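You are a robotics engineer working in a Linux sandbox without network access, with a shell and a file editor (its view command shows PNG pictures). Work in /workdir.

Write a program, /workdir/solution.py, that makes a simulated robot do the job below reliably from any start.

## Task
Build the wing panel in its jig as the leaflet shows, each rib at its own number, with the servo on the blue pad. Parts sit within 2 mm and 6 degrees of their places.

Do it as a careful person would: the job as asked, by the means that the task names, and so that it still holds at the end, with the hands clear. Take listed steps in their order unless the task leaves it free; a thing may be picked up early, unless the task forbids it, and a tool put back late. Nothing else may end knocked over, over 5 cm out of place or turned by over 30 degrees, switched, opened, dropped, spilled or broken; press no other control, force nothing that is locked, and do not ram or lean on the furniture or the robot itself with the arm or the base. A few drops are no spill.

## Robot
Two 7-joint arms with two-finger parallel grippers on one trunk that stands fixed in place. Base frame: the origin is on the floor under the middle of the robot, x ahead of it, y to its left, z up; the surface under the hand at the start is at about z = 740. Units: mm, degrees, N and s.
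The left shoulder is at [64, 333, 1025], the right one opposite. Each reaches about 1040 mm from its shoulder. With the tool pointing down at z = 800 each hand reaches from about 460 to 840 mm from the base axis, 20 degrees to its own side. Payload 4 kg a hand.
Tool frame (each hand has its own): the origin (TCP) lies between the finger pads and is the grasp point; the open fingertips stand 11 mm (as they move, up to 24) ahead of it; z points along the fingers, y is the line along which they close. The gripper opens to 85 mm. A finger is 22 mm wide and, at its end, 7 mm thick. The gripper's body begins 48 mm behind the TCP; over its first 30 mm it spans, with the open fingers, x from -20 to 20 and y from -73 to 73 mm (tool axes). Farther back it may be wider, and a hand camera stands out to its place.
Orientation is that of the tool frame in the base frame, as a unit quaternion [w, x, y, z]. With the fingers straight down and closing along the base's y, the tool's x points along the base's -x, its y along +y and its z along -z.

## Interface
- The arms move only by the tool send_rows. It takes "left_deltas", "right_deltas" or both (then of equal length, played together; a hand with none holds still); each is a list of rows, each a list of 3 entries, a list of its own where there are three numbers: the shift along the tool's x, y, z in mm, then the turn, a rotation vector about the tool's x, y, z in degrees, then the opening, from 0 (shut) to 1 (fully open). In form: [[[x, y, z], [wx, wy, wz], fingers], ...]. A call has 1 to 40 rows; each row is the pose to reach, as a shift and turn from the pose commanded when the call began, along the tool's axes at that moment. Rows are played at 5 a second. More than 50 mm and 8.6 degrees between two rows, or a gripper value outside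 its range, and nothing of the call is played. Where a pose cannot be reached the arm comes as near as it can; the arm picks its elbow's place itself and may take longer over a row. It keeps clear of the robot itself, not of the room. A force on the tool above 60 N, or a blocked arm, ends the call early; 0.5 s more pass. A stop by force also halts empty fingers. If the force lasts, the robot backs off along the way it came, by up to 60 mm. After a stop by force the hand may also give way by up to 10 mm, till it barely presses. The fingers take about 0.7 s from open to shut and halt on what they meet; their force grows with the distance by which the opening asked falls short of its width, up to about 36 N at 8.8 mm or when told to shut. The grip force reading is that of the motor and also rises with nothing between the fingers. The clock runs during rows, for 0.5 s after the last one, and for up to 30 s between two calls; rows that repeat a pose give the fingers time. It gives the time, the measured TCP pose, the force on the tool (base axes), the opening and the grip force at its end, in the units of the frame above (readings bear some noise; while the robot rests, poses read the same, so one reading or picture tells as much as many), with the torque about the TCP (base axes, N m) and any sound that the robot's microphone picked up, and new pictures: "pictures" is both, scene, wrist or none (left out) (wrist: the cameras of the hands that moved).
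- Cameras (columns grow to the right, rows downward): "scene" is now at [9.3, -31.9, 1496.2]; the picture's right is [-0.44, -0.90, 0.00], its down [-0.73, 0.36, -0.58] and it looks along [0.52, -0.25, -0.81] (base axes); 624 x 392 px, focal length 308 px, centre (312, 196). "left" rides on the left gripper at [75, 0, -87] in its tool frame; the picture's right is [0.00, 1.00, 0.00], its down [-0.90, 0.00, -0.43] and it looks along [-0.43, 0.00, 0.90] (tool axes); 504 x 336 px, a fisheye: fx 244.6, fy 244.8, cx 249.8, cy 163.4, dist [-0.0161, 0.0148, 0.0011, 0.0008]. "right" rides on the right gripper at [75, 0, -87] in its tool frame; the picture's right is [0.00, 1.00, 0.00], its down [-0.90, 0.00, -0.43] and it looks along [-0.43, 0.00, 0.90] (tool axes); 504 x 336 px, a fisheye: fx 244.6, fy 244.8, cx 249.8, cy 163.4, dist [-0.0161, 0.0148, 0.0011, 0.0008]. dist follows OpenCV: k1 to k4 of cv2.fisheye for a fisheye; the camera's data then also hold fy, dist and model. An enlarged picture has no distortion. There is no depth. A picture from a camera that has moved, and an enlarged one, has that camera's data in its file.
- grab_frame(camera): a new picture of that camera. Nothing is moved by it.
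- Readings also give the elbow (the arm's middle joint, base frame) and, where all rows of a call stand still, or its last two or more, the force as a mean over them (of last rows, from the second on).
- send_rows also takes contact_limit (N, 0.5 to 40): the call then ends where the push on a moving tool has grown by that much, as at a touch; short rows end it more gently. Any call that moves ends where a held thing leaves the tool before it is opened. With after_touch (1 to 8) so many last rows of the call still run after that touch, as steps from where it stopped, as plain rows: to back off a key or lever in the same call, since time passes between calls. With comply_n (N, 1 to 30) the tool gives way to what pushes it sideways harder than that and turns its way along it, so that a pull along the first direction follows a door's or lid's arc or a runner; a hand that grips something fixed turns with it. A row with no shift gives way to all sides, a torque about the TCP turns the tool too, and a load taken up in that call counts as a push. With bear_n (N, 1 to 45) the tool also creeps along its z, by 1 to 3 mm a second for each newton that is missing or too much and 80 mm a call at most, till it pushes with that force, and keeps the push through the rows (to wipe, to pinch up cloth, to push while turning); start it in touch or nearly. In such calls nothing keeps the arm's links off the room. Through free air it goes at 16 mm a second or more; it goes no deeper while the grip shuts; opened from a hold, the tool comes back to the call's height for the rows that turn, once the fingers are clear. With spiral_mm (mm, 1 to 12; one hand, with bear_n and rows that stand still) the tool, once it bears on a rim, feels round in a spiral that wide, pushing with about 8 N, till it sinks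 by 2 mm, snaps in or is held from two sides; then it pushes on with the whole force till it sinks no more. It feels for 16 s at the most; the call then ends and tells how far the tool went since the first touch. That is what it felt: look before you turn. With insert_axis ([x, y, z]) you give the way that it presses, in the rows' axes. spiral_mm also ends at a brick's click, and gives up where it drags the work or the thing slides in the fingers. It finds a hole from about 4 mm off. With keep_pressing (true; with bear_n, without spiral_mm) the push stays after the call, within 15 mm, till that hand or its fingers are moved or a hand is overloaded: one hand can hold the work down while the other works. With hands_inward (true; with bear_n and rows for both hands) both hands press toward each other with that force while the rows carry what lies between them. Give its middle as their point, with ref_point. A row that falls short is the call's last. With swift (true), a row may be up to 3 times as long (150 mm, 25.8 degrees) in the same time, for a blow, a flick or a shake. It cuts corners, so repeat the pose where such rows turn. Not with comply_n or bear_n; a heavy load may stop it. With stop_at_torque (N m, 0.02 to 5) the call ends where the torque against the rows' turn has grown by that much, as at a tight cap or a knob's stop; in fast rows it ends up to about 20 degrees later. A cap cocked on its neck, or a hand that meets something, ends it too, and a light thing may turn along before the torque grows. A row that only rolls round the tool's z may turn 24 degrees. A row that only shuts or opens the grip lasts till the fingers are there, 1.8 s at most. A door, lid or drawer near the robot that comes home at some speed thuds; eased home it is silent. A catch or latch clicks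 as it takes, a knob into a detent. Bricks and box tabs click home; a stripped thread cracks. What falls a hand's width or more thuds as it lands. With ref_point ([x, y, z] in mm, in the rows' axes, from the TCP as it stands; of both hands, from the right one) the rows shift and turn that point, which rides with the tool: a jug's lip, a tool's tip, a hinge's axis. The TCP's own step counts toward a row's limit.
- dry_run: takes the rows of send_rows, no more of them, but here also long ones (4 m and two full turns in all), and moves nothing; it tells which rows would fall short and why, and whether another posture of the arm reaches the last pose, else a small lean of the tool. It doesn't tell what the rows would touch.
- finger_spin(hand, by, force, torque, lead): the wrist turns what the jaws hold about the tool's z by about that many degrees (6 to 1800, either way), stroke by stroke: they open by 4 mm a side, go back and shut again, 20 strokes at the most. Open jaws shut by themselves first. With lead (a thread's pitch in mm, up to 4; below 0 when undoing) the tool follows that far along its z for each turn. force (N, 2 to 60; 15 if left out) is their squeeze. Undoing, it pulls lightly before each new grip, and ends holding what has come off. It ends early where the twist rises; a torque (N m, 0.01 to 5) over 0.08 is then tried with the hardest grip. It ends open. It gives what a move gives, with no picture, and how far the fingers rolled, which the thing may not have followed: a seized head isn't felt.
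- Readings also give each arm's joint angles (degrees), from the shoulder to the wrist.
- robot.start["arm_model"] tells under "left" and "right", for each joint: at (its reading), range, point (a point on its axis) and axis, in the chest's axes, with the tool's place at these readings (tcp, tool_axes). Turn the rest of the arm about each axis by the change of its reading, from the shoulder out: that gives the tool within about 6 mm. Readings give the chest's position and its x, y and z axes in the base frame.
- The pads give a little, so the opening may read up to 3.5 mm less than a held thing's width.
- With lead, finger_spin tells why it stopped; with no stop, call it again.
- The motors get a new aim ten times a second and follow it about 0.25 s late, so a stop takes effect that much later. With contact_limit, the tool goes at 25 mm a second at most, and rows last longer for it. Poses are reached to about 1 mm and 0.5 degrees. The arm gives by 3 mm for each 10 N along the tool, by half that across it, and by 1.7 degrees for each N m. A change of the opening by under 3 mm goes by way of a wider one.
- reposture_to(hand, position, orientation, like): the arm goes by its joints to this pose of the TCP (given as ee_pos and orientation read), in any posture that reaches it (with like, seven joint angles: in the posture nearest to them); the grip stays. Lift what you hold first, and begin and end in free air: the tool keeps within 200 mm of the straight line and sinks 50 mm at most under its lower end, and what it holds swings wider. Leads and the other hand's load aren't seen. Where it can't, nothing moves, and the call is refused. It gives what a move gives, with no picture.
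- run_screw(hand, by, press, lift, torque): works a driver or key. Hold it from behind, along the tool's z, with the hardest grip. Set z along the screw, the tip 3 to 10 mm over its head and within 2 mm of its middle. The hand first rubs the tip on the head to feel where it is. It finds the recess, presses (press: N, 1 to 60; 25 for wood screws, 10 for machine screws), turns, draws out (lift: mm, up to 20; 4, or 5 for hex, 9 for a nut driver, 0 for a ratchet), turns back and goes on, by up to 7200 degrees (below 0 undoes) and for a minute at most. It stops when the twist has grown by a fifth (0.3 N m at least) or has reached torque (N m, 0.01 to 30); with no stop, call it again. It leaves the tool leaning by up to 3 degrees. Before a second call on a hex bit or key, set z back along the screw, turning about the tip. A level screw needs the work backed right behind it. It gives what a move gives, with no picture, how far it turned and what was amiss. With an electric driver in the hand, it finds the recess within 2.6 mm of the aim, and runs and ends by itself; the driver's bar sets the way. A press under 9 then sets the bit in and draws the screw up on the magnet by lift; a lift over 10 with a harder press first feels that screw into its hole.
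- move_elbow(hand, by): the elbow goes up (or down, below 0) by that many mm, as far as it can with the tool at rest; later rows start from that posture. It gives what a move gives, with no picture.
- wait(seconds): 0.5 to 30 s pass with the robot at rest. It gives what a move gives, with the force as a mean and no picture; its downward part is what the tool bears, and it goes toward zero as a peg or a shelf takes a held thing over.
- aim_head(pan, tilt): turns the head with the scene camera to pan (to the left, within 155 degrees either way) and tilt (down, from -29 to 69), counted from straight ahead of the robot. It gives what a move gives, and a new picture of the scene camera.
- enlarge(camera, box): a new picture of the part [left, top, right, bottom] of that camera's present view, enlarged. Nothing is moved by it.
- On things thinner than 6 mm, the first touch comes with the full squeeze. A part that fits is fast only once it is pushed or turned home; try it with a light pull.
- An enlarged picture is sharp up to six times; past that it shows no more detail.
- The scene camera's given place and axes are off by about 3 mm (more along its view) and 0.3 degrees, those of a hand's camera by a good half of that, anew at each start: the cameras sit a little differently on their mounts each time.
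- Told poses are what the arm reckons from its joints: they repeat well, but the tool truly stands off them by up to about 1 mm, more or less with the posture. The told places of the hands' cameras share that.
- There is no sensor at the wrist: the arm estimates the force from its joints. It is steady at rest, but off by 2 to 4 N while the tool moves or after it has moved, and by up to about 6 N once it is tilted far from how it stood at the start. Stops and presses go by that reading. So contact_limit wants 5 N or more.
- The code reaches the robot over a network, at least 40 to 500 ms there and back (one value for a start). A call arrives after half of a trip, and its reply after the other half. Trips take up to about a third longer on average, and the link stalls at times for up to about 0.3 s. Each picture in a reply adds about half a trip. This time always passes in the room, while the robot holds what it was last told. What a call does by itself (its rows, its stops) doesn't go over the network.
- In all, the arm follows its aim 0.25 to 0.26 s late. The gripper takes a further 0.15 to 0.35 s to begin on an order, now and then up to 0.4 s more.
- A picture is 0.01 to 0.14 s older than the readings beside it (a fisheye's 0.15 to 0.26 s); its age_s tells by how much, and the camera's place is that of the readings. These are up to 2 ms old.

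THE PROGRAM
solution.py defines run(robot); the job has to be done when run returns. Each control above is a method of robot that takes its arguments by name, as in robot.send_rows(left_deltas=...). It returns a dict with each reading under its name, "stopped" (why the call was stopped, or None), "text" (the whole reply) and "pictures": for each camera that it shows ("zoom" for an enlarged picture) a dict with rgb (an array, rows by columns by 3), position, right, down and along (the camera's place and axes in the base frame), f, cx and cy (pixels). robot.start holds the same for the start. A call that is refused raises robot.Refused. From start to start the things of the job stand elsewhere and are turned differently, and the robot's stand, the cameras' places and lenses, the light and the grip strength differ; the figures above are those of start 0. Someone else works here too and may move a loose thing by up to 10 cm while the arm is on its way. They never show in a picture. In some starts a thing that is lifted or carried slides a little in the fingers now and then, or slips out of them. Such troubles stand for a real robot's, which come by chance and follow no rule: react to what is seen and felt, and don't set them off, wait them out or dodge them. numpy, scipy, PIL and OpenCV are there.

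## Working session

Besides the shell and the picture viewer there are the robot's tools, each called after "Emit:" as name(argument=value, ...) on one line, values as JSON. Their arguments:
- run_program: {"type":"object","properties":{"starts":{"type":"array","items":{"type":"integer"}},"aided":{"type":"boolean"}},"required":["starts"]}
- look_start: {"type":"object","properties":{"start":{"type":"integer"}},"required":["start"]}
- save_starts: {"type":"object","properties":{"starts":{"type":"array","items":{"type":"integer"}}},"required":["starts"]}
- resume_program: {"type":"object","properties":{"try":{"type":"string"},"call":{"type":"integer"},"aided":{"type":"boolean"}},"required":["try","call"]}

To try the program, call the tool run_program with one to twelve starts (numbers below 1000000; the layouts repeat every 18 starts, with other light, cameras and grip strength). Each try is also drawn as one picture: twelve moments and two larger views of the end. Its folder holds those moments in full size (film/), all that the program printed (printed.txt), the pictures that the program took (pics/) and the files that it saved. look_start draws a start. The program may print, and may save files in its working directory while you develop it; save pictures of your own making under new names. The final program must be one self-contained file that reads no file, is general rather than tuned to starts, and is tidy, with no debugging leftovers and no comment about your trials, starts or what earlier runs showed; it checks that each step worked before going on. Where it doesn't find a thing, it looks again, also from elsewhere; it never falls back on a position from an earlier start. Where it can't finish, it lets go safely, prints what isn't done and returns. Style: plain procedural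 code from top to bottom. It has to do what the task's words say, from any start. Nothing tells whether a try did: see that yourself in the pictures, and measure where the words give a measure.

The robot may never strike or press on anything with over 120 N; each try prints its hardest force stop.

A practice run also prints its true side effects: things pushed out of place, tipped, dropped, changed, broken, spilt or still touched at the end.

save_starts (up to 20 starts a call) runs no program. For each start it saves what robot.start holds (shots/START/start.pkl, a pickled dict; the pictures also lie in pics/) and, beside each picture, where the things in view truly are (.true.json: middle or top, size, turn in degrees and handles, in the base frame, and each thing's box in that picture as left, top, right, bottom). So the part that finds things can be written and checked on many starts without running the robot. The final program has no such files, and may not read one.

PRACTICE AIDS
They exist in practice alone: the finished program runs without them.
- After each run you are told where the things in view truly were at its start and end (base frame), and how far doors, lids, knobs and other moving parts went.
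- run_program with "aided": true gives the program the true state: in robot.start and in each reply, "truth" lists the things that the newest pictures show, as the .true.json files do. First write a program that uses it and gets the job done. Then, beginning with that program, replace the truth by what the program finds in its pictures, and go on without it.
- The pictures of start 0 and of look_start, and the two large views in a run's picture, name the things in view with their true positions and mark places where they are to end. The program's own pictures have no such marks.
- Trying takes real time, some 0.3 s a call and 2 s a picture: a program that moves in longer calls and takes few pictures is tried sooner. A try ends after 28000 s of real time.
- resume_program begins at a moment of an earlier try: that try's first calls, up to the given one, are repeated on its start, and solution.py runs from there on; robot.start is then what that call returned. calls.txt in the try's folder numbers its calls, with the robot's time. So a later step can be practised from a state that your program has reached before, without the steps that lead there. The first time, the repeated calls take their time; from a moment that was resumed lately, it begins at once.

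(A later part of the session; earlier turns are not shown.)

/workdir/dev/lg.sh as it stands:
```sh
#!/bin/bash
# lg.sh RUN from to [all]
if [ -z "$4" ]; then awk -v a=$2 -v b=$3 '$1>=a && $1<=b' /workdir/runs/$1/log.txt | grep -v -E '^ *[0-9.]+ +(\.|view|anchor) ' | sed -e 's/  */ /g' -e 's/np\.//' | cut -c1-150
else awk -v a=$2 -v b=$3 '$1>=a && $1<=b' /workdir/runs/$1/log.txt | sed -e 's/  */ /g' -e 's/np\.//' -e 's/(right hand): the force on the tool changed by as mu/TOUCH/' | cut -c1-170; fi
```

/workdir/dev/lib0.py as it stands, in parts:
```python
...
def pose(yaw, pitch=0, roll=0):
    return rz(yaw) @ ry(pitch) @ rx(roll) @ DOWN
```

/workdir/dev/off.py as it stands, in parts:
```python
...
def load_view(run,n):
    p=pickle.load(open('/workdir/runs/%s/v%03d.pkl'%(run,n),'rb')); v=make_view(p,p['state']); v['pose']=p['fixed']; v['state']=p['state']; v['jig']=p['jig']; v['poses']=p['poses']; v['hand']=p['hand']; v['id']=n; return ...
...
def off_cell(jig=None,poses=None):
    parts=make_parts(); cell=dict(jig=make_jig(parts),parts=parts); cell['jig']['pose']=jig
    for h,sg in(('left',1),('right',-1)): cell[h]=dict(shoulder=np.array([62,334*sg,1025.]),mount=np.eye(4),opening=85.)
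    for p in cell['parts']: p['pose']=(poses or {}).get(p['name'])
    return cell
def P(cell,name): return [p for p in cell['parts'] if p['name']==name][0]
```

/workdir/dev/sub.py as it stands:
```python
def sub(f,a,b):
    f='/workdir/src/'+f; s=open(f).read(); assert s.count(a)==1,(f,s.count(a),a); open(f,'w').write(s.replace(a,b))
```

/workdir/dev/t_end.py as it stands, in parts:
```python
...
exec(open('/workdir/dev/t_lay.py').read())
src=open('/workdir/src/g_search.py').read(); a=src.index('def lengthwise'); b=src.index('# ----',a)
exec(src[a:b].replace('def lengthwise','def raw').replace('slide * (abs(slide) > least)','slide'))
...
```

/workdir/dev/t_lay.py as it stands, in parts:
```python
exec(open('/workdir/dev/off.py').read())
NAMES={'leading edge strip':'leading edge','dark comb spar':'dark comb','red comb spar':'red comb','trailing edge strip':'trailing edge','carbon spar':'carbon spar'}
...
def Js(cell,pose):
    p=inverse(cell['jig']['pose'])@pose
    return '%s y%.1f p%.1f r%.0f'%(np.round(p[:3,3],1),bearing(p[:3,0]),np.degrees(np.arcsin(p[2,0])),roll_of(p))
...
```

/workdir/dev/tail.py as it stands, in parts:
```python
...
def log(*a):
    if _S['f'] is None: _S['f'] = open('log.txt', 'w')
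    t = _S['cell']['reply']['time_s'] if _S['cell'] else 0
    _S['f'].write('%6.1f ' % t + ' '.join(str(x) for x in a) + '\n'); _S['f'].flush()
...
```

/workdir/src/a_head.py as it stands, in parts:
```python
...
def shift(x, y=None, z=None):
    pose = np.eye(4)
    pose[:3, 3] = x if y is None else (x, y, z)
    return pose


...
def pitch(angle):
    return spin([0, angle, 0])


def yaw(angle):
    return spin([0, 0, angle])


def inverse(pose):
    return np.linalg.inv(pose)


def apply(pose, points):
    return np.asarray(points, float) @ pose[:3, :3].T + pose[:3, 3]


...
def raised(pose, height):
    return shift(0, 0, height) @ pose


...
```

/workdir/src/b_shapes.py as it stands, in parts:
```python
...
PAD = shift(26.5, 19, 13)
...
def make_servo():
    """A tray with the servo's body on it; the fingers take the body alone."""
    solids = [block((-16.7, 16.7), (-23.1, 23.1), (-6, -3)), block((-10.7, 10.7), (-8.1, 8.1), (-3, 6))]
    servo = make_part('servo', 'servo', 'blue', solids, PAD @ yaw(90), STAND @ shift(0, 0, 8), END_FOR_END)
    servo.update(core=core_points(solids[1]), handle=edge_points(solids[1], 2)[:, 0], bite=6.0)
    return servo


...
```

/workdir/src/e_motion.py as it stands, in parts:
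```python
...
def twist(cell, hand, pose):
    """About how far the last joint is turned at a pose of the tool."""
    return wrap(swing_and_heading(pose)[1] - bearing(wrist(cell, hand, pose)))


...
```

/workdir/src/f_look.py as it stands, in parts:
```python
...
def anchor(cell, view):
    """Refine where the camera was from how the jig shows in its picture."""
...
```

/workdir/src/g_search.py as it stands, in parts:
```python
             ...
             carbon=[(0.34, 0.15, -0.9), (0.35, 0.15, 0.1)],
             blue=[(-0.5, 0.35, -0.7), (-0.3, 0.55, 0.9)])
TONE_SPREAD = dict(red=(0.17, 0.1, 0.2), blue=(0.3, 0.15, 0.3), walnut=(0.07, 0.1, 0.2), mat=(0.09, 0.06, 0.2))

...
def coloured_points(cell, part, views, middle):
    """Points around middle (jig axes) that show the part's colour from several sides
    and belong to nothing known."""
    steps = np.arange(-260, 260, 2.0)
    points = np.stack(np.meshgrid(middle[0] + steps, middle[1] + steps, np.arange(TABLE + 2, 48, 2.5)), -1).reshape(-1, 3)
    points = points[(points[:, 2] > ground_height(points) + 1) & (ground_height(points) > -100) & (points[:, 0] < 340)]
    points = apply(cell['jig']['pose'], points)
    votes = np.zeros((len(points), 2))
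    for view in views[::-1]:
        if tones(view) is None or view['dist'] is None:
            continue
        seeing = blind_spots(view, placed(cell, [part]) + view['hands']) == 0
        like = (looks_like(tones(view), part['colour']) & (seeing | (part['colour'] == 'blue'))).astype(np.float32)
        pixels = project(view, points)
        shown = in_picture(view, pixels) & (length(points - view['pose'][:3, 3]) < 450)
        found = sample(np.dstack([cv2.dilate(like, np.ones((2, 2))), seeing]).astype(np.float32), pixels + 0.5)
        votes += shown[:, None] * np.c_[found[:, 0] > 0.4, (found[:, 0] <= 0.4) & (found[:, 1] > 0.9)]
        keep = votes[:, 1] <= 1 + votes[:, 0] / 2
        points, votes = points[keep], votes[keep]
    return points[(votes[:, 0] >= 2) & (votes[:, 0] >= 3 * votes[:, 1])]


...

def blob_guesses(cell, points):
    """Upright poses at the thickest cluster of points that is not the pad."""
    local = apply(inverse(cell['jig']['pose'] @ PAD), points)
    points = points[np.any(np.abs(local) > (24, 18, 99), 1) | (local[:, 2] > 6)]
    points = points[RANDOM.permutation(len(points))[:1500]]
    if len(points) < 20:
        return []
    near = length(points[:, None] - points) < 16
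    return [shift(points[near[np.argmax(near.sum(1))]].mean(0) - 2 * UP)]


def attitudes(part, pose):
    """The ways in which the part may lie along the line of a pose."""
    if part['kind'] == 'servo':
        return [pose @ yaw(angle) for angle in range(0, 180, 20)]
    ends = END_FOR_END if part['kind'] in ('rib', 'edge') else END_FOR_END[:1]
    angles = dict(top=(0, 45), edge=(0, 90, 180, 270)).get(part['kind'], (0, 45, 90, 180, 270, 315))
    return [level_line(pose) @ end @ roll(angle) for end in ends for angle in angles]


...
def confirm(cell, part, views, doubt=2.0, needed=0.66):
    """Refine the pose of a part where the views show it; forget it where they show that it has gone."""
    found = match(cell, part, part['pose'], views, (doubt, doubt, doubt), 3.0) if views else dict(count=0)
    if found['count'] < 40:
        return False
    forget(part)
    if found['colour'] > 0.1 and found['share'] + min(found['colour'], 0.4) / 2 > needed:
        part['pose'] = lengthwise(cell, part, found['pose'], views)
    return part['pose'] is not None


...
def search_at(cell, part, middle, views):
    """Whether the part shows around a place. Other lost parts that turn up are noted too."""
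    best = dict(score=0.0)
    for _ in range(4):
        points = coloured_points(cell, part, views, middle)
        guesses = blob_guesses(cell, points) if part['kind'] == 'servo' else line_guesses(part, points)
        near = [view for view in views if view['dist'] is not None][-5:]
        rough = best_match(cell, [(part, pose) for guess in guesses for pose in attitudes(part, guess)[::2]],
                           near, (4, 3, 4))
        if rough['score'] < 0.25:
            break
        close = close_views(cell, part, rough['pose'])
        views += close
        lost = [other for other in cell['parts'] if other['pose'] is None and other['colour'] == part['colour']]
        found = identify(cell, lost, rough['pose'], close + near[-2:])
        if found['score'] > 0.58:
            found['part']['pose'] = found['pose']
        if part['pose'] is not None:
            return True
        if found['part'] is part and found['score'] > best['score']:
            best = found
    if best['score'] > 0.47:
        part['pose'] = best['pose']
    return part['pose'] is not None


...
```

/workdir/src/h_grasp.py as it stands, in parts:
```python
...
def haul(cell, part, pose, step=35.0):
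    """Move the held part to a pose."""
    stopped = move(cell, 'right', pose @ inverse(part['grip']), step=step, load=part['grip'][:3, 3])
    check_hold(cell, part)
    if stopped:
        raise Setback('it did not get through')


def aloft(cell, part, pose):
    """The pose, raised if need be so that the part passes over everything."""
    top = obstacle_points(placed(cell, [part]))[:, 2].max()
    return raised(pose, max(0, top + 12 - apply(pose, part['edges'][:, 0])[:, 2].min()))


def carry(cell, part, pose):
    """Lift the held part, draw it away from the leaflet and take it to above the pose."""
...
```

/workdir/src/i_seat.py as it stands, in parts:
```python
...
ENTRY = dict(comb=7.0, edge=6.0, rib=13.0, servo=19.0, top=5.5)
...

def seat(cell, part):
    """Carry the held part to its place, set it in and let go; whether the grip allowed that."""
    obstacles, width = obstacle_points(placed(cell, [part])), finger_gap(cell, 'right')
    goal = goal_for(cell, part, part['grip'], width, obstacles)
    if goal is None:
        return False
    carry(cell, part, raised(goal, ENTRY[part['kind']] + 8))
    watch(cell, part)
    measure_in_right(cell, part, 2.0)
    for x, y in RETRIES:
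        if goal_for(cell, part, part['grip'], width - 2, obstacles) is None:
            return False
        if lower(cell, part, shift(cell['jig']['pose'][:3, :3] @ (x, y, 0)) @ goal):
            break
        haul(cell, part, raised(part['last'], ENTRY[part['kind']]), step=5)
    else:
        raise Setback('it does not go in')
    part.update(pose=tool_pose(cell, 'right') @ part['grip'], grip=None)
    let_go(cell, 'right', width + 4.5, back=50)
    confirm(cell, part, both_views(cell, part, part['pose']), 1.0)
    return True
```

View /workdir/v/m.png

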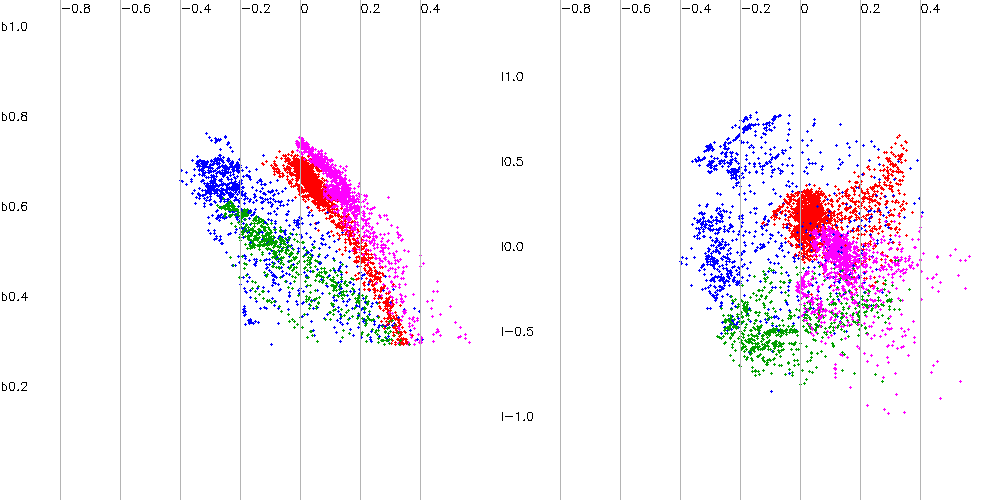

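```bash
cd /workdir; cat > /tmp/ed3.py <<'E'
import sys; sys.path.insert(0,'/workdir/dev')
from sub import sub
sub('g_search.py',"blue=[(-0.5, 0.35, -0.7), (-0.3, 0.55, 0.9)])","teal=[(-0.1, 0.48, -0.6), (-0.29, 0.66, -0.15), (-0.28, 0.62, 0.55), (-0.15, 0.42, 0.8)])")
sub('g_search.py',"blue=(0.3, 0.15, 0.3), ","teal=(0.06, 0.08, 0.25), ")
sub('g_search.py',"(part['colour'] == 'blue')","(part['colour'] == 'teal')")
sub('b_shapes.py',"'servo', 'servo', 'blue'","'servo', 'servo', 'teal'")
sub('g_search.py','''def blob_guesses(cell, points):
    """Upright poses at the thickest cluster of points that is not the pad."""
    local = apply(inverse(cell['jig']['pose'] @ PAD), points)
    points = points[np.any(np.abs(local) > (24, 18, 99), 1) | (local[:, 2] > 6)]
''','''def blob_guesses(points):
    """An upright pose at the thickest cluster of the points."""
''')
sub('g_search.py',"blob_guesses(cell, points) if","blob_guesses(points) if")
sub('g_search.py',"""        return [pose @ yaw(angle) for angle in range(0, 180, 20)]
""","""        leans = [np.eye(4)] + [yaw(way) @ pitch(tilt) @ yaw(-way) for tilt in (32, 64) for way in range(0, 360, 60)]
        return [shift(pose[:3, 3]) @ lean @ yaw(angle) for lean in leans for angle in range(0, 180, 30)]
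""")
sub('i_seat.py',"""def seat(cell, part):""",'''def bring_in_servo(cell, part, goal):
    """Take the servo from the front to above the pad with its tray across two ribs, which would catch it."""
    jig = cell['jig']['pose']
    across = min((goal @ yaw(angle) for angle in (90, -90)),
                 key=lambda pose: abs(twist(cell, 'right', pose @ inverse(part['grip']))))
    if apply(inverse(jig), cell['right']['aim'][:3, 3])[0] < -70:
        carry(cell, part, shift(-140 * jig[:3, 0]) @ across)
        haul(cell, part, aloft(cell, part, across))


def seat(cell, part):''')
sub('i_seat.py',"""        return False
    carry(cell, part, raised(goal, ENTRY""","""        return False
    if part['kind'] == 'servo':
        bring_in_servo(cell, part, goal)
    carry(cell, part, raised(goal, ENTRY""")
E
python3 /tmp/ed3.py; cat > dev/t_servo.py <<'E'
import sys; args=sys.argv[1:]; __name__='x'
exec(open('/workdir/dev/t_lay.py').read())
for run in args:
    L=[l.split() for l in open('/workdir/runs/%s/log.txt'%run)]
    segs=[];cur=None
    for w in L:
        if w[1]=='SEARCH': 
            cur=[] if w[2]=='servo' else None
            if cur is not None: segs.append(cur)
        if w[1]=='SEARCHED' and cur is not None: cur.append(' '.join(w[3:])); cur=None
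        if w[1]=='view' and cur is not None: cur.append(int(w[2]))
    for seg in segs[:3]:
        vs=[load_view(run,n) for n in seg[:-1][:8]]; cell=off_cell(vs[0]['jig'],vs[0]['poses']); vs=[anchor(cell,v) for v in vs]; p=P(cell,'servo'); t0=time.time()
        calls=[]
        def close_views(c,part,pose):
            if calls: raise StopIteration
            calls.append(pose); return vs[4:]
        _id=identify; R=[]
        def identify(*a):
            R.append(_id(*a)); return R[-1]
        try: search_at(cell,p,(-60,60),vs[:4])
        except StopIteration: pass
        identify=_id
        print(run,seg[-1],'|',*(['rough',Js(cell,calls[0]),'->',Js(cell,R[0]['pose']),'%.2f %.2f/%.2f'%(R[0]['score'],R[0]['share'],R[0]['colour'])] if R else ['none']),'%.0fs'%(time.time()-t0))
E
python3 dev/t_servo.py 016_start47 016_start44 016_start46 016_start48 016_start50 015_start29 015_start22
```

```text
016_start47 True [-129.1 99.7 -4. ] y-179.9 p0.3 r0 | rough [-129.2  100.    -3.9] y0.0 p0.7 r0 -> [-129.5   99.3   -3.9] y-0.2 p0.1 r-0 0.63 0.68/0.98 48s
016_start47 True [28.8 19.8 19.6] y88.9 p4.4 r-3 | rough [-26.1  18.4  29.3] y83.1 p14.9 r-28 -> [-23.9  19.   25.3] y96.6 p33.7 r-35 0.55 0.60/0.72 46s
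016_start47 True [29. 19.3 19.3] y89.6 p2.6 r-1 | rough [-27.   25.8   6. ] y86.0 p0.0 r-0 -> [-27.2  25.8   6. ] y86.5 p0.0 r0 0.71 0.71/0.91 42s
016_start44 True [-121.4 148.6 -12. ] y159.1 p0.0 r-0 | rough [29.1 17.1 10.3] y72.4 p-13.9 r26 -> [33.4 21.1  4. ] y87.1 p2.0 r3 0.70 0.75/0.60 33s
016_start44 True [-122.2 209.5 -12. ] y157.8 p0.0 r0 | rough [-122.3  209.8  -12. ] y-21.9 p0.0 r0 -> [-122.3  210.   -12. ] y157.6 p-0.0 r-0 0.78 0.78/0.97 46s
016_start46 True [-161.4 146.5 -11.6] y90.5 p-0.1 r-22 | rough [-161.1  146.4  -11.5] y91.2 p0.3 r-22 -> [-161.4  146.2  -12.8] y91.2 p0.4 r-30 0.57 0.62/0.91 57s
016_start48 True [-120.3 148.7 -12. ] y-132.2 p-0.0 r-0 | rough [-120.4  148.8  -12. ] y48.0 p0.0 r0 -> [-120.8  148.9  -12. ] y47.9 p0.0 r0 0.80 0.80/0.96 44s
016_start50 True [-132.4 74. -6.3] y-22.6 p-2.4 r10 | rough [31.3 17.3  9.2] y11.2 p3.3 r20 -> [35.7 14.8  4.2] y88.8 p5.7 r11 0.54 0.59/0.60 43s
015_start29 True [-128.9 99.5 -3.9] y-179.8 p0.1 r0 | rough [-129.2  100.2   -3.2] y0.0 p0.2 r-0 -> [-129.2  100.5   -3.8] y-0.0 p-0.5 r-0 0.75 0.80/0.97 44s
015_start29 True [27.3 19.2 19.2] y90.2 p0.7 r0 | rough [27.1 19.2 18.9] y89.9 p0.1 r0 -> [27.5 19.1 19.5] y90.3 p-0.3 r0 0.70 0.75/0.99 39s
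015_start22 True [-109.6 96.6 -6.8] y179.9 p19.2 r0 | rough [33.  15.8  6.3] y-2.9 p9.3 r-2 -> [32.  16.9  6. ] y90.6 p0.0 r-0 0.58 0.58/0.60 37s
```

```bash
cd /workdir; F='confirm \(rib\|dark\|red\|lead\|trail\)\|ends\|jig now\| S$'; grep -n SETBACK runs/016_start44/log.txt runs/016_start43/log.txt runs/016_start14/log.txt; dev/lg.sh 016_start44 1060 1400 | grep -v "$F" | grep -v held | cut -c1-135; echo; dev/lg.sh 016_start14 400 706 | grep -v "confirm rib [2-9]\|ends\|jig now\| S$\|held" | cut -c1-135
```

```text
runs/016_start44/log.txt:778: 963.4 SETBACK in pick it has moved
runs/016_start44/log.txt:959:1186.2 SETBACK in take the fingers missed it
runs/016_start44/log.txt:1117:1360.5 SETBACK in locate it has moved
runs/016_start43/log.txt:655: 773.3 SETBACK in check_hold it slipped out of the fingers
runs/016_start43/log.txt:920:1112.1 SETBACK in check_hold it slipped out of the fingers
runs/016_start43/log.txt:1250:1372.6 SETBACK in seat it does not go in
runs/016_start14/log.txt:395: 520.8 SETBACK in take the fingers met something
1067.4 LOWER servo True
1072.1 SEAT servo True [-0.22 0.25 -0.54 0.58 -0.22 -0.14] True
1072.1 ===== carbon spar
1097.3 confirm carbon spar True 0.85/1.00 315 [ 113.8 -424.4 -13. ] y158.7 p0.1 r0 
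1097.3 grasp carbon spar ('cost 2.5 open 17.0 w 5.0', True, array([19. , -0. , -1.8]), 'h-21 s16')
1138.8 LOWER carbon spar True
1143.5 SEAT carbon spar True [ 0.46 -0.49 -0.07 -0.09 -0.57 -0.03] True
1143.5 ===== front stringer
1164.0 confirm front stringer True 0.82/0.99 360 [ 64.7 -446.2 -17. ] y-12.6 p-2.6 r-0 
1164.0 grasp front stringer ('cost 11.2 open 16.0 w 4.0', True, array([18.6, -0. , 6. ]), 'h-13 s31')
1186.2 SETBACK in take the fingers missed it
1186.2 INSPECT
1208.2 INSPECTED unseated ['front stringer', 'rear stringer'] lost ['front stringer']
1208.2 SEARCH front stringer [ 64.7 -446.2 -17. ] y-12.6 p-2.6 r-0
1225.9 confirm rear stringer True 0.73/0.99 669 [ 41.7 -449.5 -14.5] y-13.8 p-2.5 r-2 
1235.9 identify [ 66.6 -445.8 -13.3] y-12.1 p-2.7 r-9 -> front stringer 0.74 0.74/0.98 [ 66.3 -446.1 -17. ] y-12.0 p-2.6 r0
1235.9 SEARCHED front stringer True [ 66.3 -446.1 -17. ] y-12.0 p-2.6 r0
1235.9 ===== front stringer
1255.4 confirm front stringer True 0.81/0.99 343 [ 66.2 -446.4 -17. ] y-12.1 p-2.6 r-0 
1255.4 grasp front stringer ('cost 21.5 open 16.0 w 4.0', False, array([-133. , -0. , -3.1]), 'h-12 s3')
1271.1 SEAT front stringer False False False
1285.7 PUTASIDE front stringer [ 40. -520. -25.] y-0.0 p0.0 r0
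1285.7 ===== front stringer
1297.6 confirm front stringer True 0.87/0.99 360 [ 40. -519.2 -25. ] y0.3 p0.0 r0 
1297.6 grasp front stringer ('cost 3.4 open 16.0 w 4.0', True, array([-19. , 0. , 1.2]), 'h0 s16')
1335.4 LOWER front stringer True
1340.3 SEAT front stringer True [ 0.21 0.17 -0.11 -0.01 -1.5 0.22] True
1340.3 ===== rear stringer
1360.5 confirm rear stringer False 0.35/0.00 360 None 
1360.5 SETBACK in locate it has moved
1360.5 INSPECT
1385.5 INSPECTED unseated ['rear stringer'] lost ['rear stringer']
1385.5 SEARCH rear stringer [ 41.7 -449.5 -14.5] y-13.8 p-2.5 r-2

 410.0 confirm rib 1 True 0.74/0.99 220 [101.8 304.9 0.5] y0.0 p-0.0 r0 
 410.0 grasp rib 1 ('cost 0.3 open 15.0 w 3.0', False, array([-17., -0., -1.]), 'h0 s0')
 431.0 SEARCH rib 1 [ 0.2 219.1 27.7] y-0.0 p0.4 r-40
 479.6 identify [ -0.1 210.3 -16.5] y-1.8 p0.0 r90 -> rib 1 0.80 0.82/1.00 [ -0.1 210.2 -16.5] y-1.8 p-0.0 r90
 479.6 SEARCHED rib 1 True [ -0.1 210.2 -16.5] y-1.8 p-0.0 r90
 479.6 ===== rib 1
 504.9 confirm rib 1 True 0.80/1.00 245 [ -0.2 210.4 -16.5] y-1.9 p-0.0 r90 
 504.9 grasp rib 1 ('cost 19.7 open 24.7 w 16.7', True, array([-82. , -2.1, -2.1]), 'h-2 s0')
 520.8 SETBACK in take the fingers met something
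 520.8 INSPECT
 548.2 confirm servo False 0.64/0.60 39 [20.3 17.3 5.3] y-90.1 p4.2 r-3 
 548.2 INSPECTED unseated ['rib 1', 'rib 2', 'rib 3'] lost ['rib 1']
 548.2 SEARCH rib 1 [ -0.2 210.4 -16.5] y-1.9 p-0.0 r90
 593.1 identify [ 59.6 226.5 -16.5] y-0.4 p0.0 r90 -> rib 1 0.81 0.83/0.99 [ 59.6 226.5 -16.5] y-0.4 p-0.0 r90
 593.1 SEARCHED rib 1 True [ 59.6 226.5 -16.5] y-0.4 p-0.0 r90
 593.1 ===== rib 1
 622.2 confirm rib 1 True 0.84/0.99 246 [ 59.6 226.3 -16.5] y-0.4 p0.0 r90 
 622.2 grasp rib 1 ('cost 15.8 open 28.6 w 20.6', True, array([-17. , -2.3, -0.2]), 'h-0 s0')
 644.2 TURN rib 1
 671.2 grasp rib 1 ('cost 0.6 open 15.2 w 3.0', False, array([-17., -0., -1.]), 'h89 s31')
 686.7 TURNED rib 1
 701.9 LOWER rib 1 True
 705.7 SEAT rib 1 True [ 0.25 0.42 -0.08 -0.91 -0.08 0.07] True
```

```bash
cd /workdir && ls && wc -l src/*.py && cat dev/build.py && cat dev/t_servo.py
```

```text
dev
pics
runs
shots
solution.py
src
src_015
start0
v
  102 src/a_head.py
  213 src/b_shapes.py
  144 src/c_fit.py
   45 src/d_hand.py
  206 src/e_motion.py
  136 src/f_look.py
  303 src/g_search.py
  288 src/h_grasp.py
  117 src/i_seat.py
  199 src/k_run.py
 1753 total
import sys, glob
parts=[open(f).read() for f in sorted(glob.glob('/workdir/src/[a-z]_*.py'))]
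text=parts[0].rstrip('\n')+'\n'
for p in parts[1:]: text+='\n\n'+p.strip('\n')+'\n'
for f in sys.argv[1:]: text+='\n\n'+open('/workdir/dev/'+f+'.py').read()
open('/workdir/solution.py','w').write(text)
print(len(text.split('\n')),'lines')
import sys; args=sys.argv[1:]; __name__='x'
exec(open('/workdir/dev/t_lay.py').read())
for run in args:
    L=[l.split() for l in open('/workdir/runs/%s/log.txt'%run)]
    segs=[];cur=None
    for w in L:
        if w[1]=='SEARCH': 
            cur=[] if w[2]=='servo' else None
            if cur is not None: segs.append(cur)
        if w[1]=='SEARCHED' and cur is not None: cur.append(' '.join(w[3:])); cur=None
        if w[1]=='view' and cur is not None: cur.append(int(w[2]))
    for seg in segs[:3]:
        vs=[load_view(run,n) for n in seg[:-1][:8]]; cell=off_cell(vs[0]['jig'],vs[0]['poses']); vs=[anchor(cell,v) for v in vs]; p=P(cell,'servo'); t0=time.time()
        calls=[]
        def close_views(c,part,pose):
            if calls: raise StopIteration
            calls.append(pose); return vs[4:]
        _id=identify; R=[]
        def identify(*a):
            R.append(_id(*a)); return R[-1]
        try: search_at(cell,p,(-60,60),vs[:4])
        except StopIteration: pass
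        identify=_id
        print(run,seg[-1],'|',*(['rough',Js(cell,calls[0]),'->',Js(cell,R[0]['pose']),'%.2f %.2f/%.2f'%(R[0]['score'],R[0]['share'],R[0]['colour'])] if R else ['none']),'%.0fs'%(time.time()-t0))
```

```bash
cd /workdir && cat src/a_head.py src/b_shapes.py
```

```text
"""Builds the wing panel in its jig.

The right hand fetches and sets the parts; the left hand's camera watches from the side.
Every pose is measured by fitting the edges of a model of the thing to the pictures.
Poses are 4 x 4 matrices in the base frame; lengths are in mm and angles in degrees.
"""
from collections import Counter
from itertools import product

import cv2
import numpy as np
from scipy.ndimage import gaussian_filter1d
from scipy.optimize import least_squares
from scipy.spatial import cKDTree
from scipy.spatial.transform import Rotation

RANDOM = np.random.default_rng(0)
UP = np.array([0.0, 0.0, 1.0])
CORNERS = np.indices((2, 2, 2)).reshape(3, -1).T


# ---------------------------------------------------------------- poses

def shift(x, y=None, z=None):
    pose = np.eye(4)
    pose[:3, 3] = x if y is None else (x, y, z)
    return pose


def spin(vector):
    pose = np.eye(4)
    pose[:3, :3] = Rotation.from_rotvec(np.array(vector, float), degrees=True).as_matrix()
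    return pose


def roll(angle):
    return spin([angle, 0, 0])


def pitch(angle):
    return spin([0, angle, 0])


def yaw(angle):
    return spin([0, 0, angle])


def inverse(pose):
    return np.linalg.inv(pose)


def apply(pose, points):
    return np.asarray(points, float) @ pose[:3, :3].T + pose[:3, 3]


def turn_of(pose):
    return Rotation.from_matrix(pose[:3, :3]).as_rotvec(degrees=True)


def nudge(step, pivot):
    """The motion that turns about pivot by step[3:] and then shifts by step[:3]."""
    return shift(pivot + step[:3]) @ spin(step[3:]) @ shift(-pivot)


def length(vectors):
    return np.linalg.norm(vectors, axis=-1)


def unit(vectors):
    return vectors / (length(vectors)[..., None] + 1e-12)


def wrap(angle):
    return (angle + 180) % 360 - 180


def bearing(vector):
    return np.degrees(np.arctan2(vector[..., 1], vector[..., 0]))


def raised(pose, height):
    return shift(0, 0, height) @ pose


def line_pose(middle, way):
    """The pose at middle with its x axis along way and its y axis level."""
    return shift(middle) @ yaw(bearing(way)) @ pitch(-np.degrees(np.arcsin(unit(way)[2])))


def level_line(pose):
    return line_pose(pose[:3, 3], pose[:3, 0])


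def roll_of(pose):
    return np.degrees(np.arctan2(pose[2, 1], pose[2, 2]))


def spread(shifts, turns, pose=np.eye(4)):
    """Covariance of a pose that is unsure by so much along and about the axes of pose."""
    axes = np.kron(np.eye(2), pose[:3, :3])
    return axes @ np.diag(np.r_[np.ones(3) * shifts, np.ones(3) * turns] ** 2) @ axes.T


# ---------------------------------------------------------------- shapes

def prism(outline, axis, low, high, pose=np.eye(4)):
    """A solid: an outline in two of the axes, drawn out from low to high along the third."""
    outline = np.array(outline, np.float32)
    if cv2.contourArea(outline, True) < 0:
        outline = outline[::-1]
    corner = outline.min(0)
    size = np.ceil(np.ptp(outline, axis=0) * 4).astype(int) + 1
    filled = np.zeros(size[::-1], np.uint8)
    cv2.fillPoly(filled, [np.round((outline - corner) * 4).astype(np.int32)], 1)
    return dict(outline=outline.astype(float), axis=axis, pose=pose, filled=filled,
                low=np.insert(corner, axis, low), high=np.insert(outline.max(0), axis, high))


def block(x, y, z, pose=np.eye(4)):
    """A solid box between the pairs of limits x, y and z."""
    low, high = np.sort([x, y, z], axis=1).T.astype(float)
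    outline = np.array([[low[0], low[1]], [high[0], low[1]], [high[0], high[1]], [low[0], high[1]]])
    return dict(outline=outline, axis=2, pose=pose, filled=None, low=low, high=high)


def edge_points(solid, spacing):
    """Rows of point, way along the edge and the normals of the two faces that meet there."""
    axis, outline = solid['axis'], solid['outline']
    ends = solid['low'][axis], solid['high'][axis]
    sides = np.roll(outline, -1, 0) - outline
    normals = np.insert(unit(sides[:, ::-1] * [1, -1]), axis, 0, 1)
    edges = []
    for i, (corner, side) in enumerate(zip(outline, sides)):
        for end, sign in zip(ends, (-1, 1)):
            edges.append((np.insert(corner, axis, end), np.insert(side, axis, 0),
                          normals[i], sign * np.eye(3)[axis]))
        if normals[i - 1] @ np.insert(side, axis, 0) < 0:
            edges.append((np.insert(corner, axis, ends[0]), (ends[1] - ends[0]) * np.eye(3)[axis],
                          normals[i - 1], normals[i]))
    rows = []
    for start, way, first, second in edges:
        count = max(2, round(length(way) / spacing)) if length(way) > 2.4 else 0
        rows += [[start + way * (i + 1) / (count + 1), way / (count + 1), first, second] for i in range(count)]
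    rows = np.array(rows) @ solid['pose'][:3, :3].T
    rows[:, 0] += solid['pose'][:3, 3]
    return rows


def within(solid, points):
    """Whether points, given in the solid's own axes, lie inside its outline."""
    if solid['filled'] is None:
        return np.ones(points.shape[:-1], bool)
    cells = np.round(np.delete(points - solid['low'], solid['axis'], -1) * 4).astype(int)
    cells = np.clip(cells, 0, np.array(solid['filled'].shape[::-1]) - 1)
    return solid['filled'][cells[..., 1], cells[..., 0]] > 0


def core_points(solid):
    """Points along the middle of a solid."""
    size = solid['high'] - solid['low']
    counts = np.maximum(1, np.round(size / 5)).astype(int)
    steps = [low + (np.arange(n) + 0.5) * extent / n for low, extent, n in zip(solid['low'], size, counts)]
    points = np.stack(np.meshgrid(*steps), -1).reshape(-1, 3)
    inner = [within(solid, points + offset) for offset in np.r_[np.eye(3), -np.eye(3)]]
    return apply(solid['pose'], points[np.all(inner, 0)])


def body(name, solids, spacing=4.0, **more):
    edges = np.concatenate([edge_points(solid, spacing) for solid in solids])
    size = np.ptp(edges[:, 0], axis=0)
    return dict(name=name, solids=solids, edges=edges, size=size, pose=None, **more)


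def notch(middle, width, rim, floor, chamfer=0.8):
    """The outline of a notch with a lead-in, from left to right."""
    lead = rim + np.sign(floor - rim) * min(2.0, abs(floor - rim) / 2)
    half = [(-width / 2 - chamfer, rim), (-width / 2, lead), (-width / 2, floor)]
    return [(middle + x, z) for x, z in half + [(-x, z) for x, z in half[::-1]]]


# ---------------------------------------------------------------- the kit, as drawn
# Jig axes: the origin is on the board where station 5 crosses the dark comb; x runs along
# the ribs towards their tails and y towards station 1. A part's origin is the middle of
# its bounding box, with x along it and z up as it sits in the jig.

SPAN = 344.0
STATIONS = 152.0 - 38.0 * np.arange(9)
SEAT, MAT, TABLE = 10.0, -18.0, -27.0
NOSE = -42.0
RED_LINE, LEADING_LINE, TRAILING_LINE = 52.0, -46.45, 113.85
SWEEP = np.degrees(np.arctan2(6, 38))
PAD = shift(26.5, 19, 13)
STAND = shift(-130, 100, MAT)
RIB_RACK = {3: (102, 265), 1: (102, 305), 4: (102, 345), 2: (102, 385),
            8: (-82, 245), 6: (-82, 285), 9: (-82, 325), 5: (-82, 365), 7: (-82, 405)}
BOARD = block((-74.6, 174.6), (-194.5, 194.5), (MAT, 0))
GROUND = [BOARD, block((-160, 200), (-440, 440), (TABLE, MAT)), block((-200, 500), (-1000, 450), (-100, TABLE))]
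KEEP_OUT = np.array([[(232, -300, TABLE), (-45, 478, TABLE)], [(600, 370, 260), (600, 900, 110)]])
END_FOR_END = [np.eye(4), yaw(180)]
ANY_SIDE_UP = [turn @ roll(angle) for turn in END_FOR_END for angle in (0, 90, 180, 270)]


def make_part(name, kind, colour, solids, place, rack, alike=(np.eye(4),)):
    """place and rack are the poses of the middle of the part's underside, in jig axes."""
    part = body(name, solids, kind=kind, colour=colour, alike=alike)
    half = shift(0, 0, part['size'][2] / 2)
    part.update(place=place @ half, rack=rack @ half, core=core_points(solids[0]),
                handle=edge_points(solids[0], 2)[:, 0], bite=11.0, grip=None, tried=[])
    return part


def make_strip(name, kind, colour, section, line, floor, rack_y, alike=(np.eye(4),), sweep=0.0):
    section = np.array(section, float)
    solid = prism(section - (section.min(0) + section.max(0)) / 2, 0, -SPAN / 2, SPAN / 2)
    return make_part(name, kind, colour, [solid], shift(line, 0, floor) @ yaw(90 - sweep),
                     shift(20, rack_y, -6), alike)


def make_square(name, colour, side, line, floor, rack_y):
    section = [(0, 0), (side, 0), (side, side), (0, side)]
    return make_strip(name, 'top', colour, section, line, floor, rack_y, ANY_SIDE_UP)


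def make_comb(name, colour, width, height, depth, line, rack_y):
    top = [point for y in STATIONS[::-1] for point in notch(y, 3.6, height, height - depth)]
    outline = [(-SPAN / 2, 0), (-SPAN / 2, height)] + top + [(SPAN / 2, height), (SPAN / 2, 0)]
    solid = prism(np.array(outline) - [0, height / 2], 1, -width / 2, width / 2)
    return make_part(name, 'comb', colour, [solid], shift(line, 0, SEAT) @ yaw(90),
                     shift(20, rack_y, -6), END_FOR_END)


def make_rib(number):
    chord = 176.0 - 6 * number
    top = [(0, 9), (3, 11.6), (7, 14.2), (11.5, 16.2), (16.2, 17.8), (17, 14), (21.4, 14), (22.2, 19.1), (30, 20.5)]
    top += notch(42, 5.5, 21, 16) + [(55, 20.8)] + notch(66, 4.5, 20.2, 16)
    tail = [(62 + t * (chord - 62), 20.4 - 15.4 * t ** 1.47) for t in (0.3, 0.5, 0.75, 1)] + [(chord, 0)]
    bottom = [(0, 0)] + notch(42, 5.5, 0, 6) + notch(94, 3.5, 0, 4.5)
    solid = prism(np.array(top + tail + bottom[::-1]) - [chord / 2, 10.5], 1, -1.5, 1.5)
    return make_part(f'rib {number}', 'rib', 'ply', [solid], shift(NOSE + chord / 2, STATIONS[number - 1], SEAT),
                     shift(*RIB_RACK[number], -10))


def make_servo():
    """A tray with the servo's body on it; the fingers take the body alone."""
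    solids = [block((-16.7, 16.7), (-23.1, 23.1), (-6, -3)), block((-10.7, 10.7), (-8.1, 8.1), (-3, 6))]
    servo = make_part('servo', 'servo', 'teal', solids, PAD @ yaw(90), STAND @ shift(0, 0, 8), END_FOR_END)
    servo.update(core=core_points(solids[1]), handle=edge_points(solids[1], 2)[:, 0], bite=6.0)
    return servo


def make_parts():
    """The parts in the order of the leaflet."""
    leading = [(-4, 0), (2.5, 0), (4, 3.5), (2, 7), (-4, 9)]
    trailing = [(-9, 0), (9, 0), (9, 5), (-9, 2)]
    return [make_comb('dark comb', 'walnut', 5, 13, 7, 0, -263),
            make_comb('red comb', 'red', 3, 9, 4.5, RED_LINE, -292),
            make_strip('leading edge', 'edge', 'balsa', leading, LEADING_LINE, SEAT, -232),
            make_strip('trailing edge', 'edge', 'balsa', trailing, TRAILING_LINE, SEAT, -328, sweep=SWEEP),
            *[make_rib(number) for number in range(1, 10)],
            make_servo(),
            make_square('carbon spar', 'carbon', 5, 0, SEAT + 16, -364),
            make_square('front stringer', 'spruce', 4, NOSE + 19.2, SEAT + 14, -393),
            make_square('rear stringer', 'spruce', 4, NOSE + 66, SEAT + 16, -422)]


def make_holders():
    """The orange holders as blocks, their outer edges and their middles."""
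    blocks, corners, middles = [], [], []
    for line, width, top, sweep in ((LEADING_LINE, 8, 15, 0), (0, 5, 17, 0), (RED_LINE, 3, 16, 0),
                                    (TRAILING_LINE, 18, 15, SWEEP)):
        for end in (0, 180):
            pose = shift(line, 0, 0) @ yaw(end - sweep)
            outer, inner = width / 2 + 3.7, width / 2 + 1.2
            blocks += [block((-outer, outer), (160, 175.7), (0, SEAT), pose),
                       block((-outer, outer), (173.2, 175.7), (SEAT, top), pose),
                       block((inner, outer), (160, 173.2), (SEAT, top), pose),
                       block((-inner, -outer), (160, 173.2), (SEAT, top), pose)]
            edges = edge_points(block((-outer, outer), (160, 175.7), (0, top), pose), 4)
            x, y, z = apply(inverse(pose), edges[:, 0]).T
            corners.append(edges[(z > 0.1) & ((y > 160.1) | (np.abs(x) > outer - 0.1))])
            middles.append(apply(pose, [0, 168, top]))
    return blocks, corners, middles


def make_rests(parts):
    """The little blocks on the mat on which the parts are laid out, with and without their lips."""
    rests, floors = [], []
    for part in parts:
        span, width, height = part['size']
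        x, y, floor = part['rack'][:3, 3] - (0, 0, height / 2)
        spots, half, lip = {'servo': ([0], (10, 12), 0),
                            'rib': ([30 - span / 2, 108 - span / 2], (5.5, 6.2), 5)
                            }.get(part['kind'], ([-135, 135], (5.5, width / 2 + 4.7), 3))
        for spot in spots:
            sides = (x + spot - half[0], x + spot + half[0]), (y - half[1], y + half[1])
            rests.append(block(*sides, (MAT, floor + lip)))
            floors.append(block(*sides, (MAT, floor)))
    return rests, floors


def make_jig(parts):
    """The board with its printed station lines, the holders, the pad and the rests."""
    rim = edge_points(BOARD, 8)
    lines = [[(x, y, 0), (3, 0, 0), UP, UP] for y in STATIONS for x in np.arange(-38, 101 + y * 6 / 38, 8)]
    holders, corners, middles = make_holders()
    pad = block((-18, 18), (-12, 12), (-PAD[2, 3], 0), PAD)
    rests, floors = make_rests(parts)
    jig = body('jig', [BOARD, pad] + holders + rests, holders=middles, floors=floors + GROUND)
    mat = edge_points(GROUND[1], 4)[:, 0]
    sides = [block((x, x), (-194.5, 194.5), (MAT, 0)) for x in (-74.6, 174.6)]
    sides += [block((-74.6, 174.6), (y, y), (MAT, 0)) for y in (-194.5, 194.5)]
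    jig.update(posts=np.concatenate([jig['edges'][:, 0], mat[mat[:, 2] > MAT - 0.1] - 2 * UP]),
               masks=sides + jig['solids'][1:],
               edges=np.concatenate([rim[rim[:, 0, 2] > -0.1], np.array(lines, float)] + corners))
    return jig
```

```bash
cd /workdir && cat src/c_fit.py
```

```text
# ---------------------------------------------------------------- pictures and edge fitting

def project(view, points):
    local = (points - view['pose'][:3, 3]) @ view['pose'][:3, :3]
    radius = length(local[..., :2]) + 1e-9
    if view['dist'] is None:
        scale = 1 / np.maximum(local[..., 2], 1e-3)
    else:
        angle = np.arctan2(radius, local[..., 2])
        scale = angle * np.polyval(np.r_[view['dist'][::-1], 1], angle ** 2) / radius
    return view['centre'] + view['focal'] * local[..., :2] * scale[..., None]


def in_picture(view, pixels, border=3):
    size = np.array(view['image'].shape[1::-1])
    inside = np.all((pixels > border) & (pixels < size - border), -1)
    return inside if view['dist'] is None else inside & (length(pixels - view['centre']) < 245)


def sample(image, pixels):
    count = pixels.size // 2
    grid = np.resize(np.r_[pixels.ravel() - 0.5, 0, 0].astype(np.float32), (count // 512 + 1, 512, 2))
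    values = cv2.remap(image, grid, None, cv2.INTER_LINEAR, borderMode=cv2.BORDER_REPLICATE)
    return values.reshape(-1, *image.shape[2:])[:count].reshape(pixels.shape[:-1] + image.shape[2:])


def hidden(eye, points, things, margin=0.0):
    """Whether a solid of the things, grown by margin, stands between the eye and each point."""
    covered = np.zeros(len(points), bool)
    for thing in things:
        for solid in thing['solids']:
            back = inverse(thing['pose'] @ solid['pose'])
            start = apply(back, eye)
            ways = apply(back, points) - start + 1e-9
            cuts = (np.array([solid['low'] - margin, solid['high'] + margin])[:, None] - start) / ways
            enter = cuts.min(0).max(1)
            leave = np.minimum(cuts.max(0).min(1), 1 - (0.3 + margin) / length(ways))
            hit = np.nonzero((enter > 0) & (leave > enter) & ~covered)[0]
            depths = enter[hit, None] + (leave - enter)[hit, None] * np.linspace(0, 1, 6)
            covered[hit] = within(solid, start + depths[..., None] * ways[hit, None]).any(1)
    return covered


def visible_edges(view, thing, pose, others):
    """The edge points of the thing that show in the view."""
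    edges = thing['edges'] @ pose[:3, :3].T
    edges[:, 0] += pose[:3, 3]
    eye = view['pose'][:3, 3]
    sight = unit(eye - edges[:, 0])
    facing = np.einsum('nij,nj->ni', edges[:, 2:], sight)
    bend = np.sum(edges[:, 2] * edges[:, 3], 1)
    outline = (facing.max(1) > 0) & (facing.min(1) <= 0)
    crease = (facing.min(1) > 0.1) & (bend < 0.5)
    end_on = np.abs(np.sum(unit(edges[:, 1]) * sight, 1)) > 0.97
    keep = (outline | crease | (bend > 0.99999)) & ~end_on & in_picture(view, project(view, edges[:, 0]))
    keep &= sight @ view['pose'][:3, 2] < -0.2
    edges, outline = edges[keep], outline[keep]
    lifted = edges[:, 0] + 0.4 * unit(edges[:, 2] + edges[:, 3])
    keep = ~hidden(eye, lifted, [dict(thing, pose=pose)]) & ~hidden(eye, lifted, view['hands'], 1.5)
    keep &= ~hidden(eye, lifted, others)
    return edges[keep], outline[keep]


def edge_evidence(view, thing, pose, others, pivot, doubt):
    """For each visible edge point: how a pose step moves it across its edge in the picture,
    and the offsets and strengths of the picture's edges near it."""
    edges, outline = visible_edges(view, thing, pose, others)
    if len(edges) == 0:
        return np.zeros((0, 6)), np.zeros((0, 5)), np.zeros((0, 5)), np.zeros(0, bool)
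    points = edges[:, 0]
    pixels = project(view, points)
    slopes = np.stack([project(view, points + 0.1 * axis) - pixels for axis in np.eye(3)], -1) * 10
    along = np.einsum('nij,nj->ni', slopes, edges[:, 1])
    across = unit(along[:, ::-1] * [1, -1])
    gain = np.einsum('ni,nij->nj', across, slopes)
    outward = np.where(np.sum(gain * (edges[:, 2] + edges[:, 3]), 1) < 0, -1, 1)[:, None]
    across, gain = across * outward, gain * outward
    rates = np.c_[gain, np.radians(np.cross(points - pivot, gain))]
    reach = np.clip(2.5 * np.sqrt(np.sum(rates @ doubt * rates, 1)) + 2, 4, 30)
    offsets = np.arange(-reach.max() - 2, reach.max() + 2, 0.5)
    taps = unit(along) * np.minimum(0.6 * length(along), 1.5)[:, None]
    line = pixels[:, None] + offsets[:, None] * across[:, None]
    colours = sum(sample(view['image'], line + tap * taps[:, None]) for tap in (-1, 0, 1)) / 3
    level = gaussian_filter1d(colours.mean(2), 4, 1) + 25
    strength = length(gaussian_filter1d(colours, 1.3, 1, order=1)) / level
    printed = np.sum(edges[:, 2] * edges[:, 3], 1) > 0.99999
    strength[printed] = 12 * gaussian_filter1d(colours[printed].mean(2), 2.2, 1, order=2) / level[printed]
    before, at, after = strength[:, :-2], strength[:, 1:-1], strength[:, 2:]
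    peaks = (at > before) & (at >= after) & (at > 0) & (np.abs(offsets[1:-1]) < reach[:, None])
    peaks &= in_picture(view, line[:, 1:-1], 2)
    weights = np.where(peaks, at ** 2 / (at ** 2 + 0.035 ** 2), 0)
    places = offsets[1:-1] + 0.25 * (before - after) / np.minimum(before - 2 * at + after, -1e-9)
    best = np.argsort(-weights, 1)[:, :5]
    weights = np.take_along_axis(weights, best, 1) * np.where(outline | printed, 1, 0.5)[:, None]
    return rates, np.take_along_axis(np.clip(places, -99, 99), best, 1), weights, outline | printed


def best_step(rates, places, weights, doubt, centre, search, tries):
    """The pose step that lays the most edge points on edges, from many trial steps at once."""
    stiffness = np.linalg.inv(doubt)
    steps = RANDOM.multivariate_normal(np.zeros(6), search, tries)
    steps[0] = 0
    products = (rates[:, :, None] * rates[:, None, :]).reshape(-1, 36)
    for blur in (3.0, 2.4, 1.9, 1.5, 1.2, 1.0, 0.8, 0.7, 0.6, 0.6)[(0 if tries > 1 else 4):]:
        closeness = weights * np.exp(-0.5 * ((places - (steps @ rates.T)[..., None]) / blur) ** 2)
        total = closeness.sum(2)
        trust = total / (total + 0.25) / (blur ** 2 + 1)
        aims = (closeness * places).sum(2) / (total + 1e-9)
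        normal = (trust @ products).reshape(-1, 6, 6) + stiffness
        steps = np.linalg.solve(normal, ((trust * aims) @ rates + stiffness @ centre)[..., None])[..., 0]
    matches = (weights * np.exp(-0.5 * ((places - (steps @ rates.T)[..., None]) / 0.9) ** 2)).max(2)
    best = np.argmax(matches.sum(1) - np.sum((steps - centre) @ stiffness * (steps - centre), 1))
    return steps[best], matches[best], np.linalg.inv(normal[best])


def reduced(view, pose, doubt):
    """The view at a scale that suits how unsure the pose is."""
    sharpness = view['focal'][0] / length(pose[:3, 3] - view['pose'][:3, 3])
    factor = 2 ** int(np.log2(max(1, sharpness * max(0.45, np.sqrt(np.trace(doubt[:3, :3]) / 3) / 4))))
    if factor > 1 and factor not in view:
        image = cv2.resize(view['image'], None, fx=1 / factor, fy=1 / factor, interpolation=cv2.INTER_AREA)
        view[factor] = dict(image=image, focal=view['focal'] / factor, centre=view['centre'] / factor)
    return {**view, **view.get(factor, {})}


def fit(thing, guess, doubt, views, others, pivot=None, tries=60):
    """Fit the thing's edges to the views. Gives the pose, the share of its outline that was
    found and the covariance that is left."""
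    pivot = guess[:3, 3] if pivot is None else pivot
    total, result = np.zeros(6), dict(pose=guess, share=0.0, count=0, doubt=doubt)
    wide = np.trace(doubt[:3, :3]) > 20
    for narrowing, count in ((1, tries), (12, 12), (100, 1)) if wide else ((1, tries), (25, 1)):
        search = doubt / narrowing
        found = [edge_evidence(reduced(view, guess, search), thing, result['pose'], others, pivot + total[:3], search)
                 for view in views]
        rates, places, weights, outline = (np.concatenate(column) for column in zip(*found))
        if outline.sum() < 8:
            return dict(result, share=0.0, count=0)
        step, matches, left = best_step(rates, places, weights, doubt, -total, search, count)
        result = dict(pose=nudge(step, pivot + total[:3]) @ result['pose'], share=matches[outline].mean(),
                      count=outline.sum(), doubt=left)
        total += step
    return result
```

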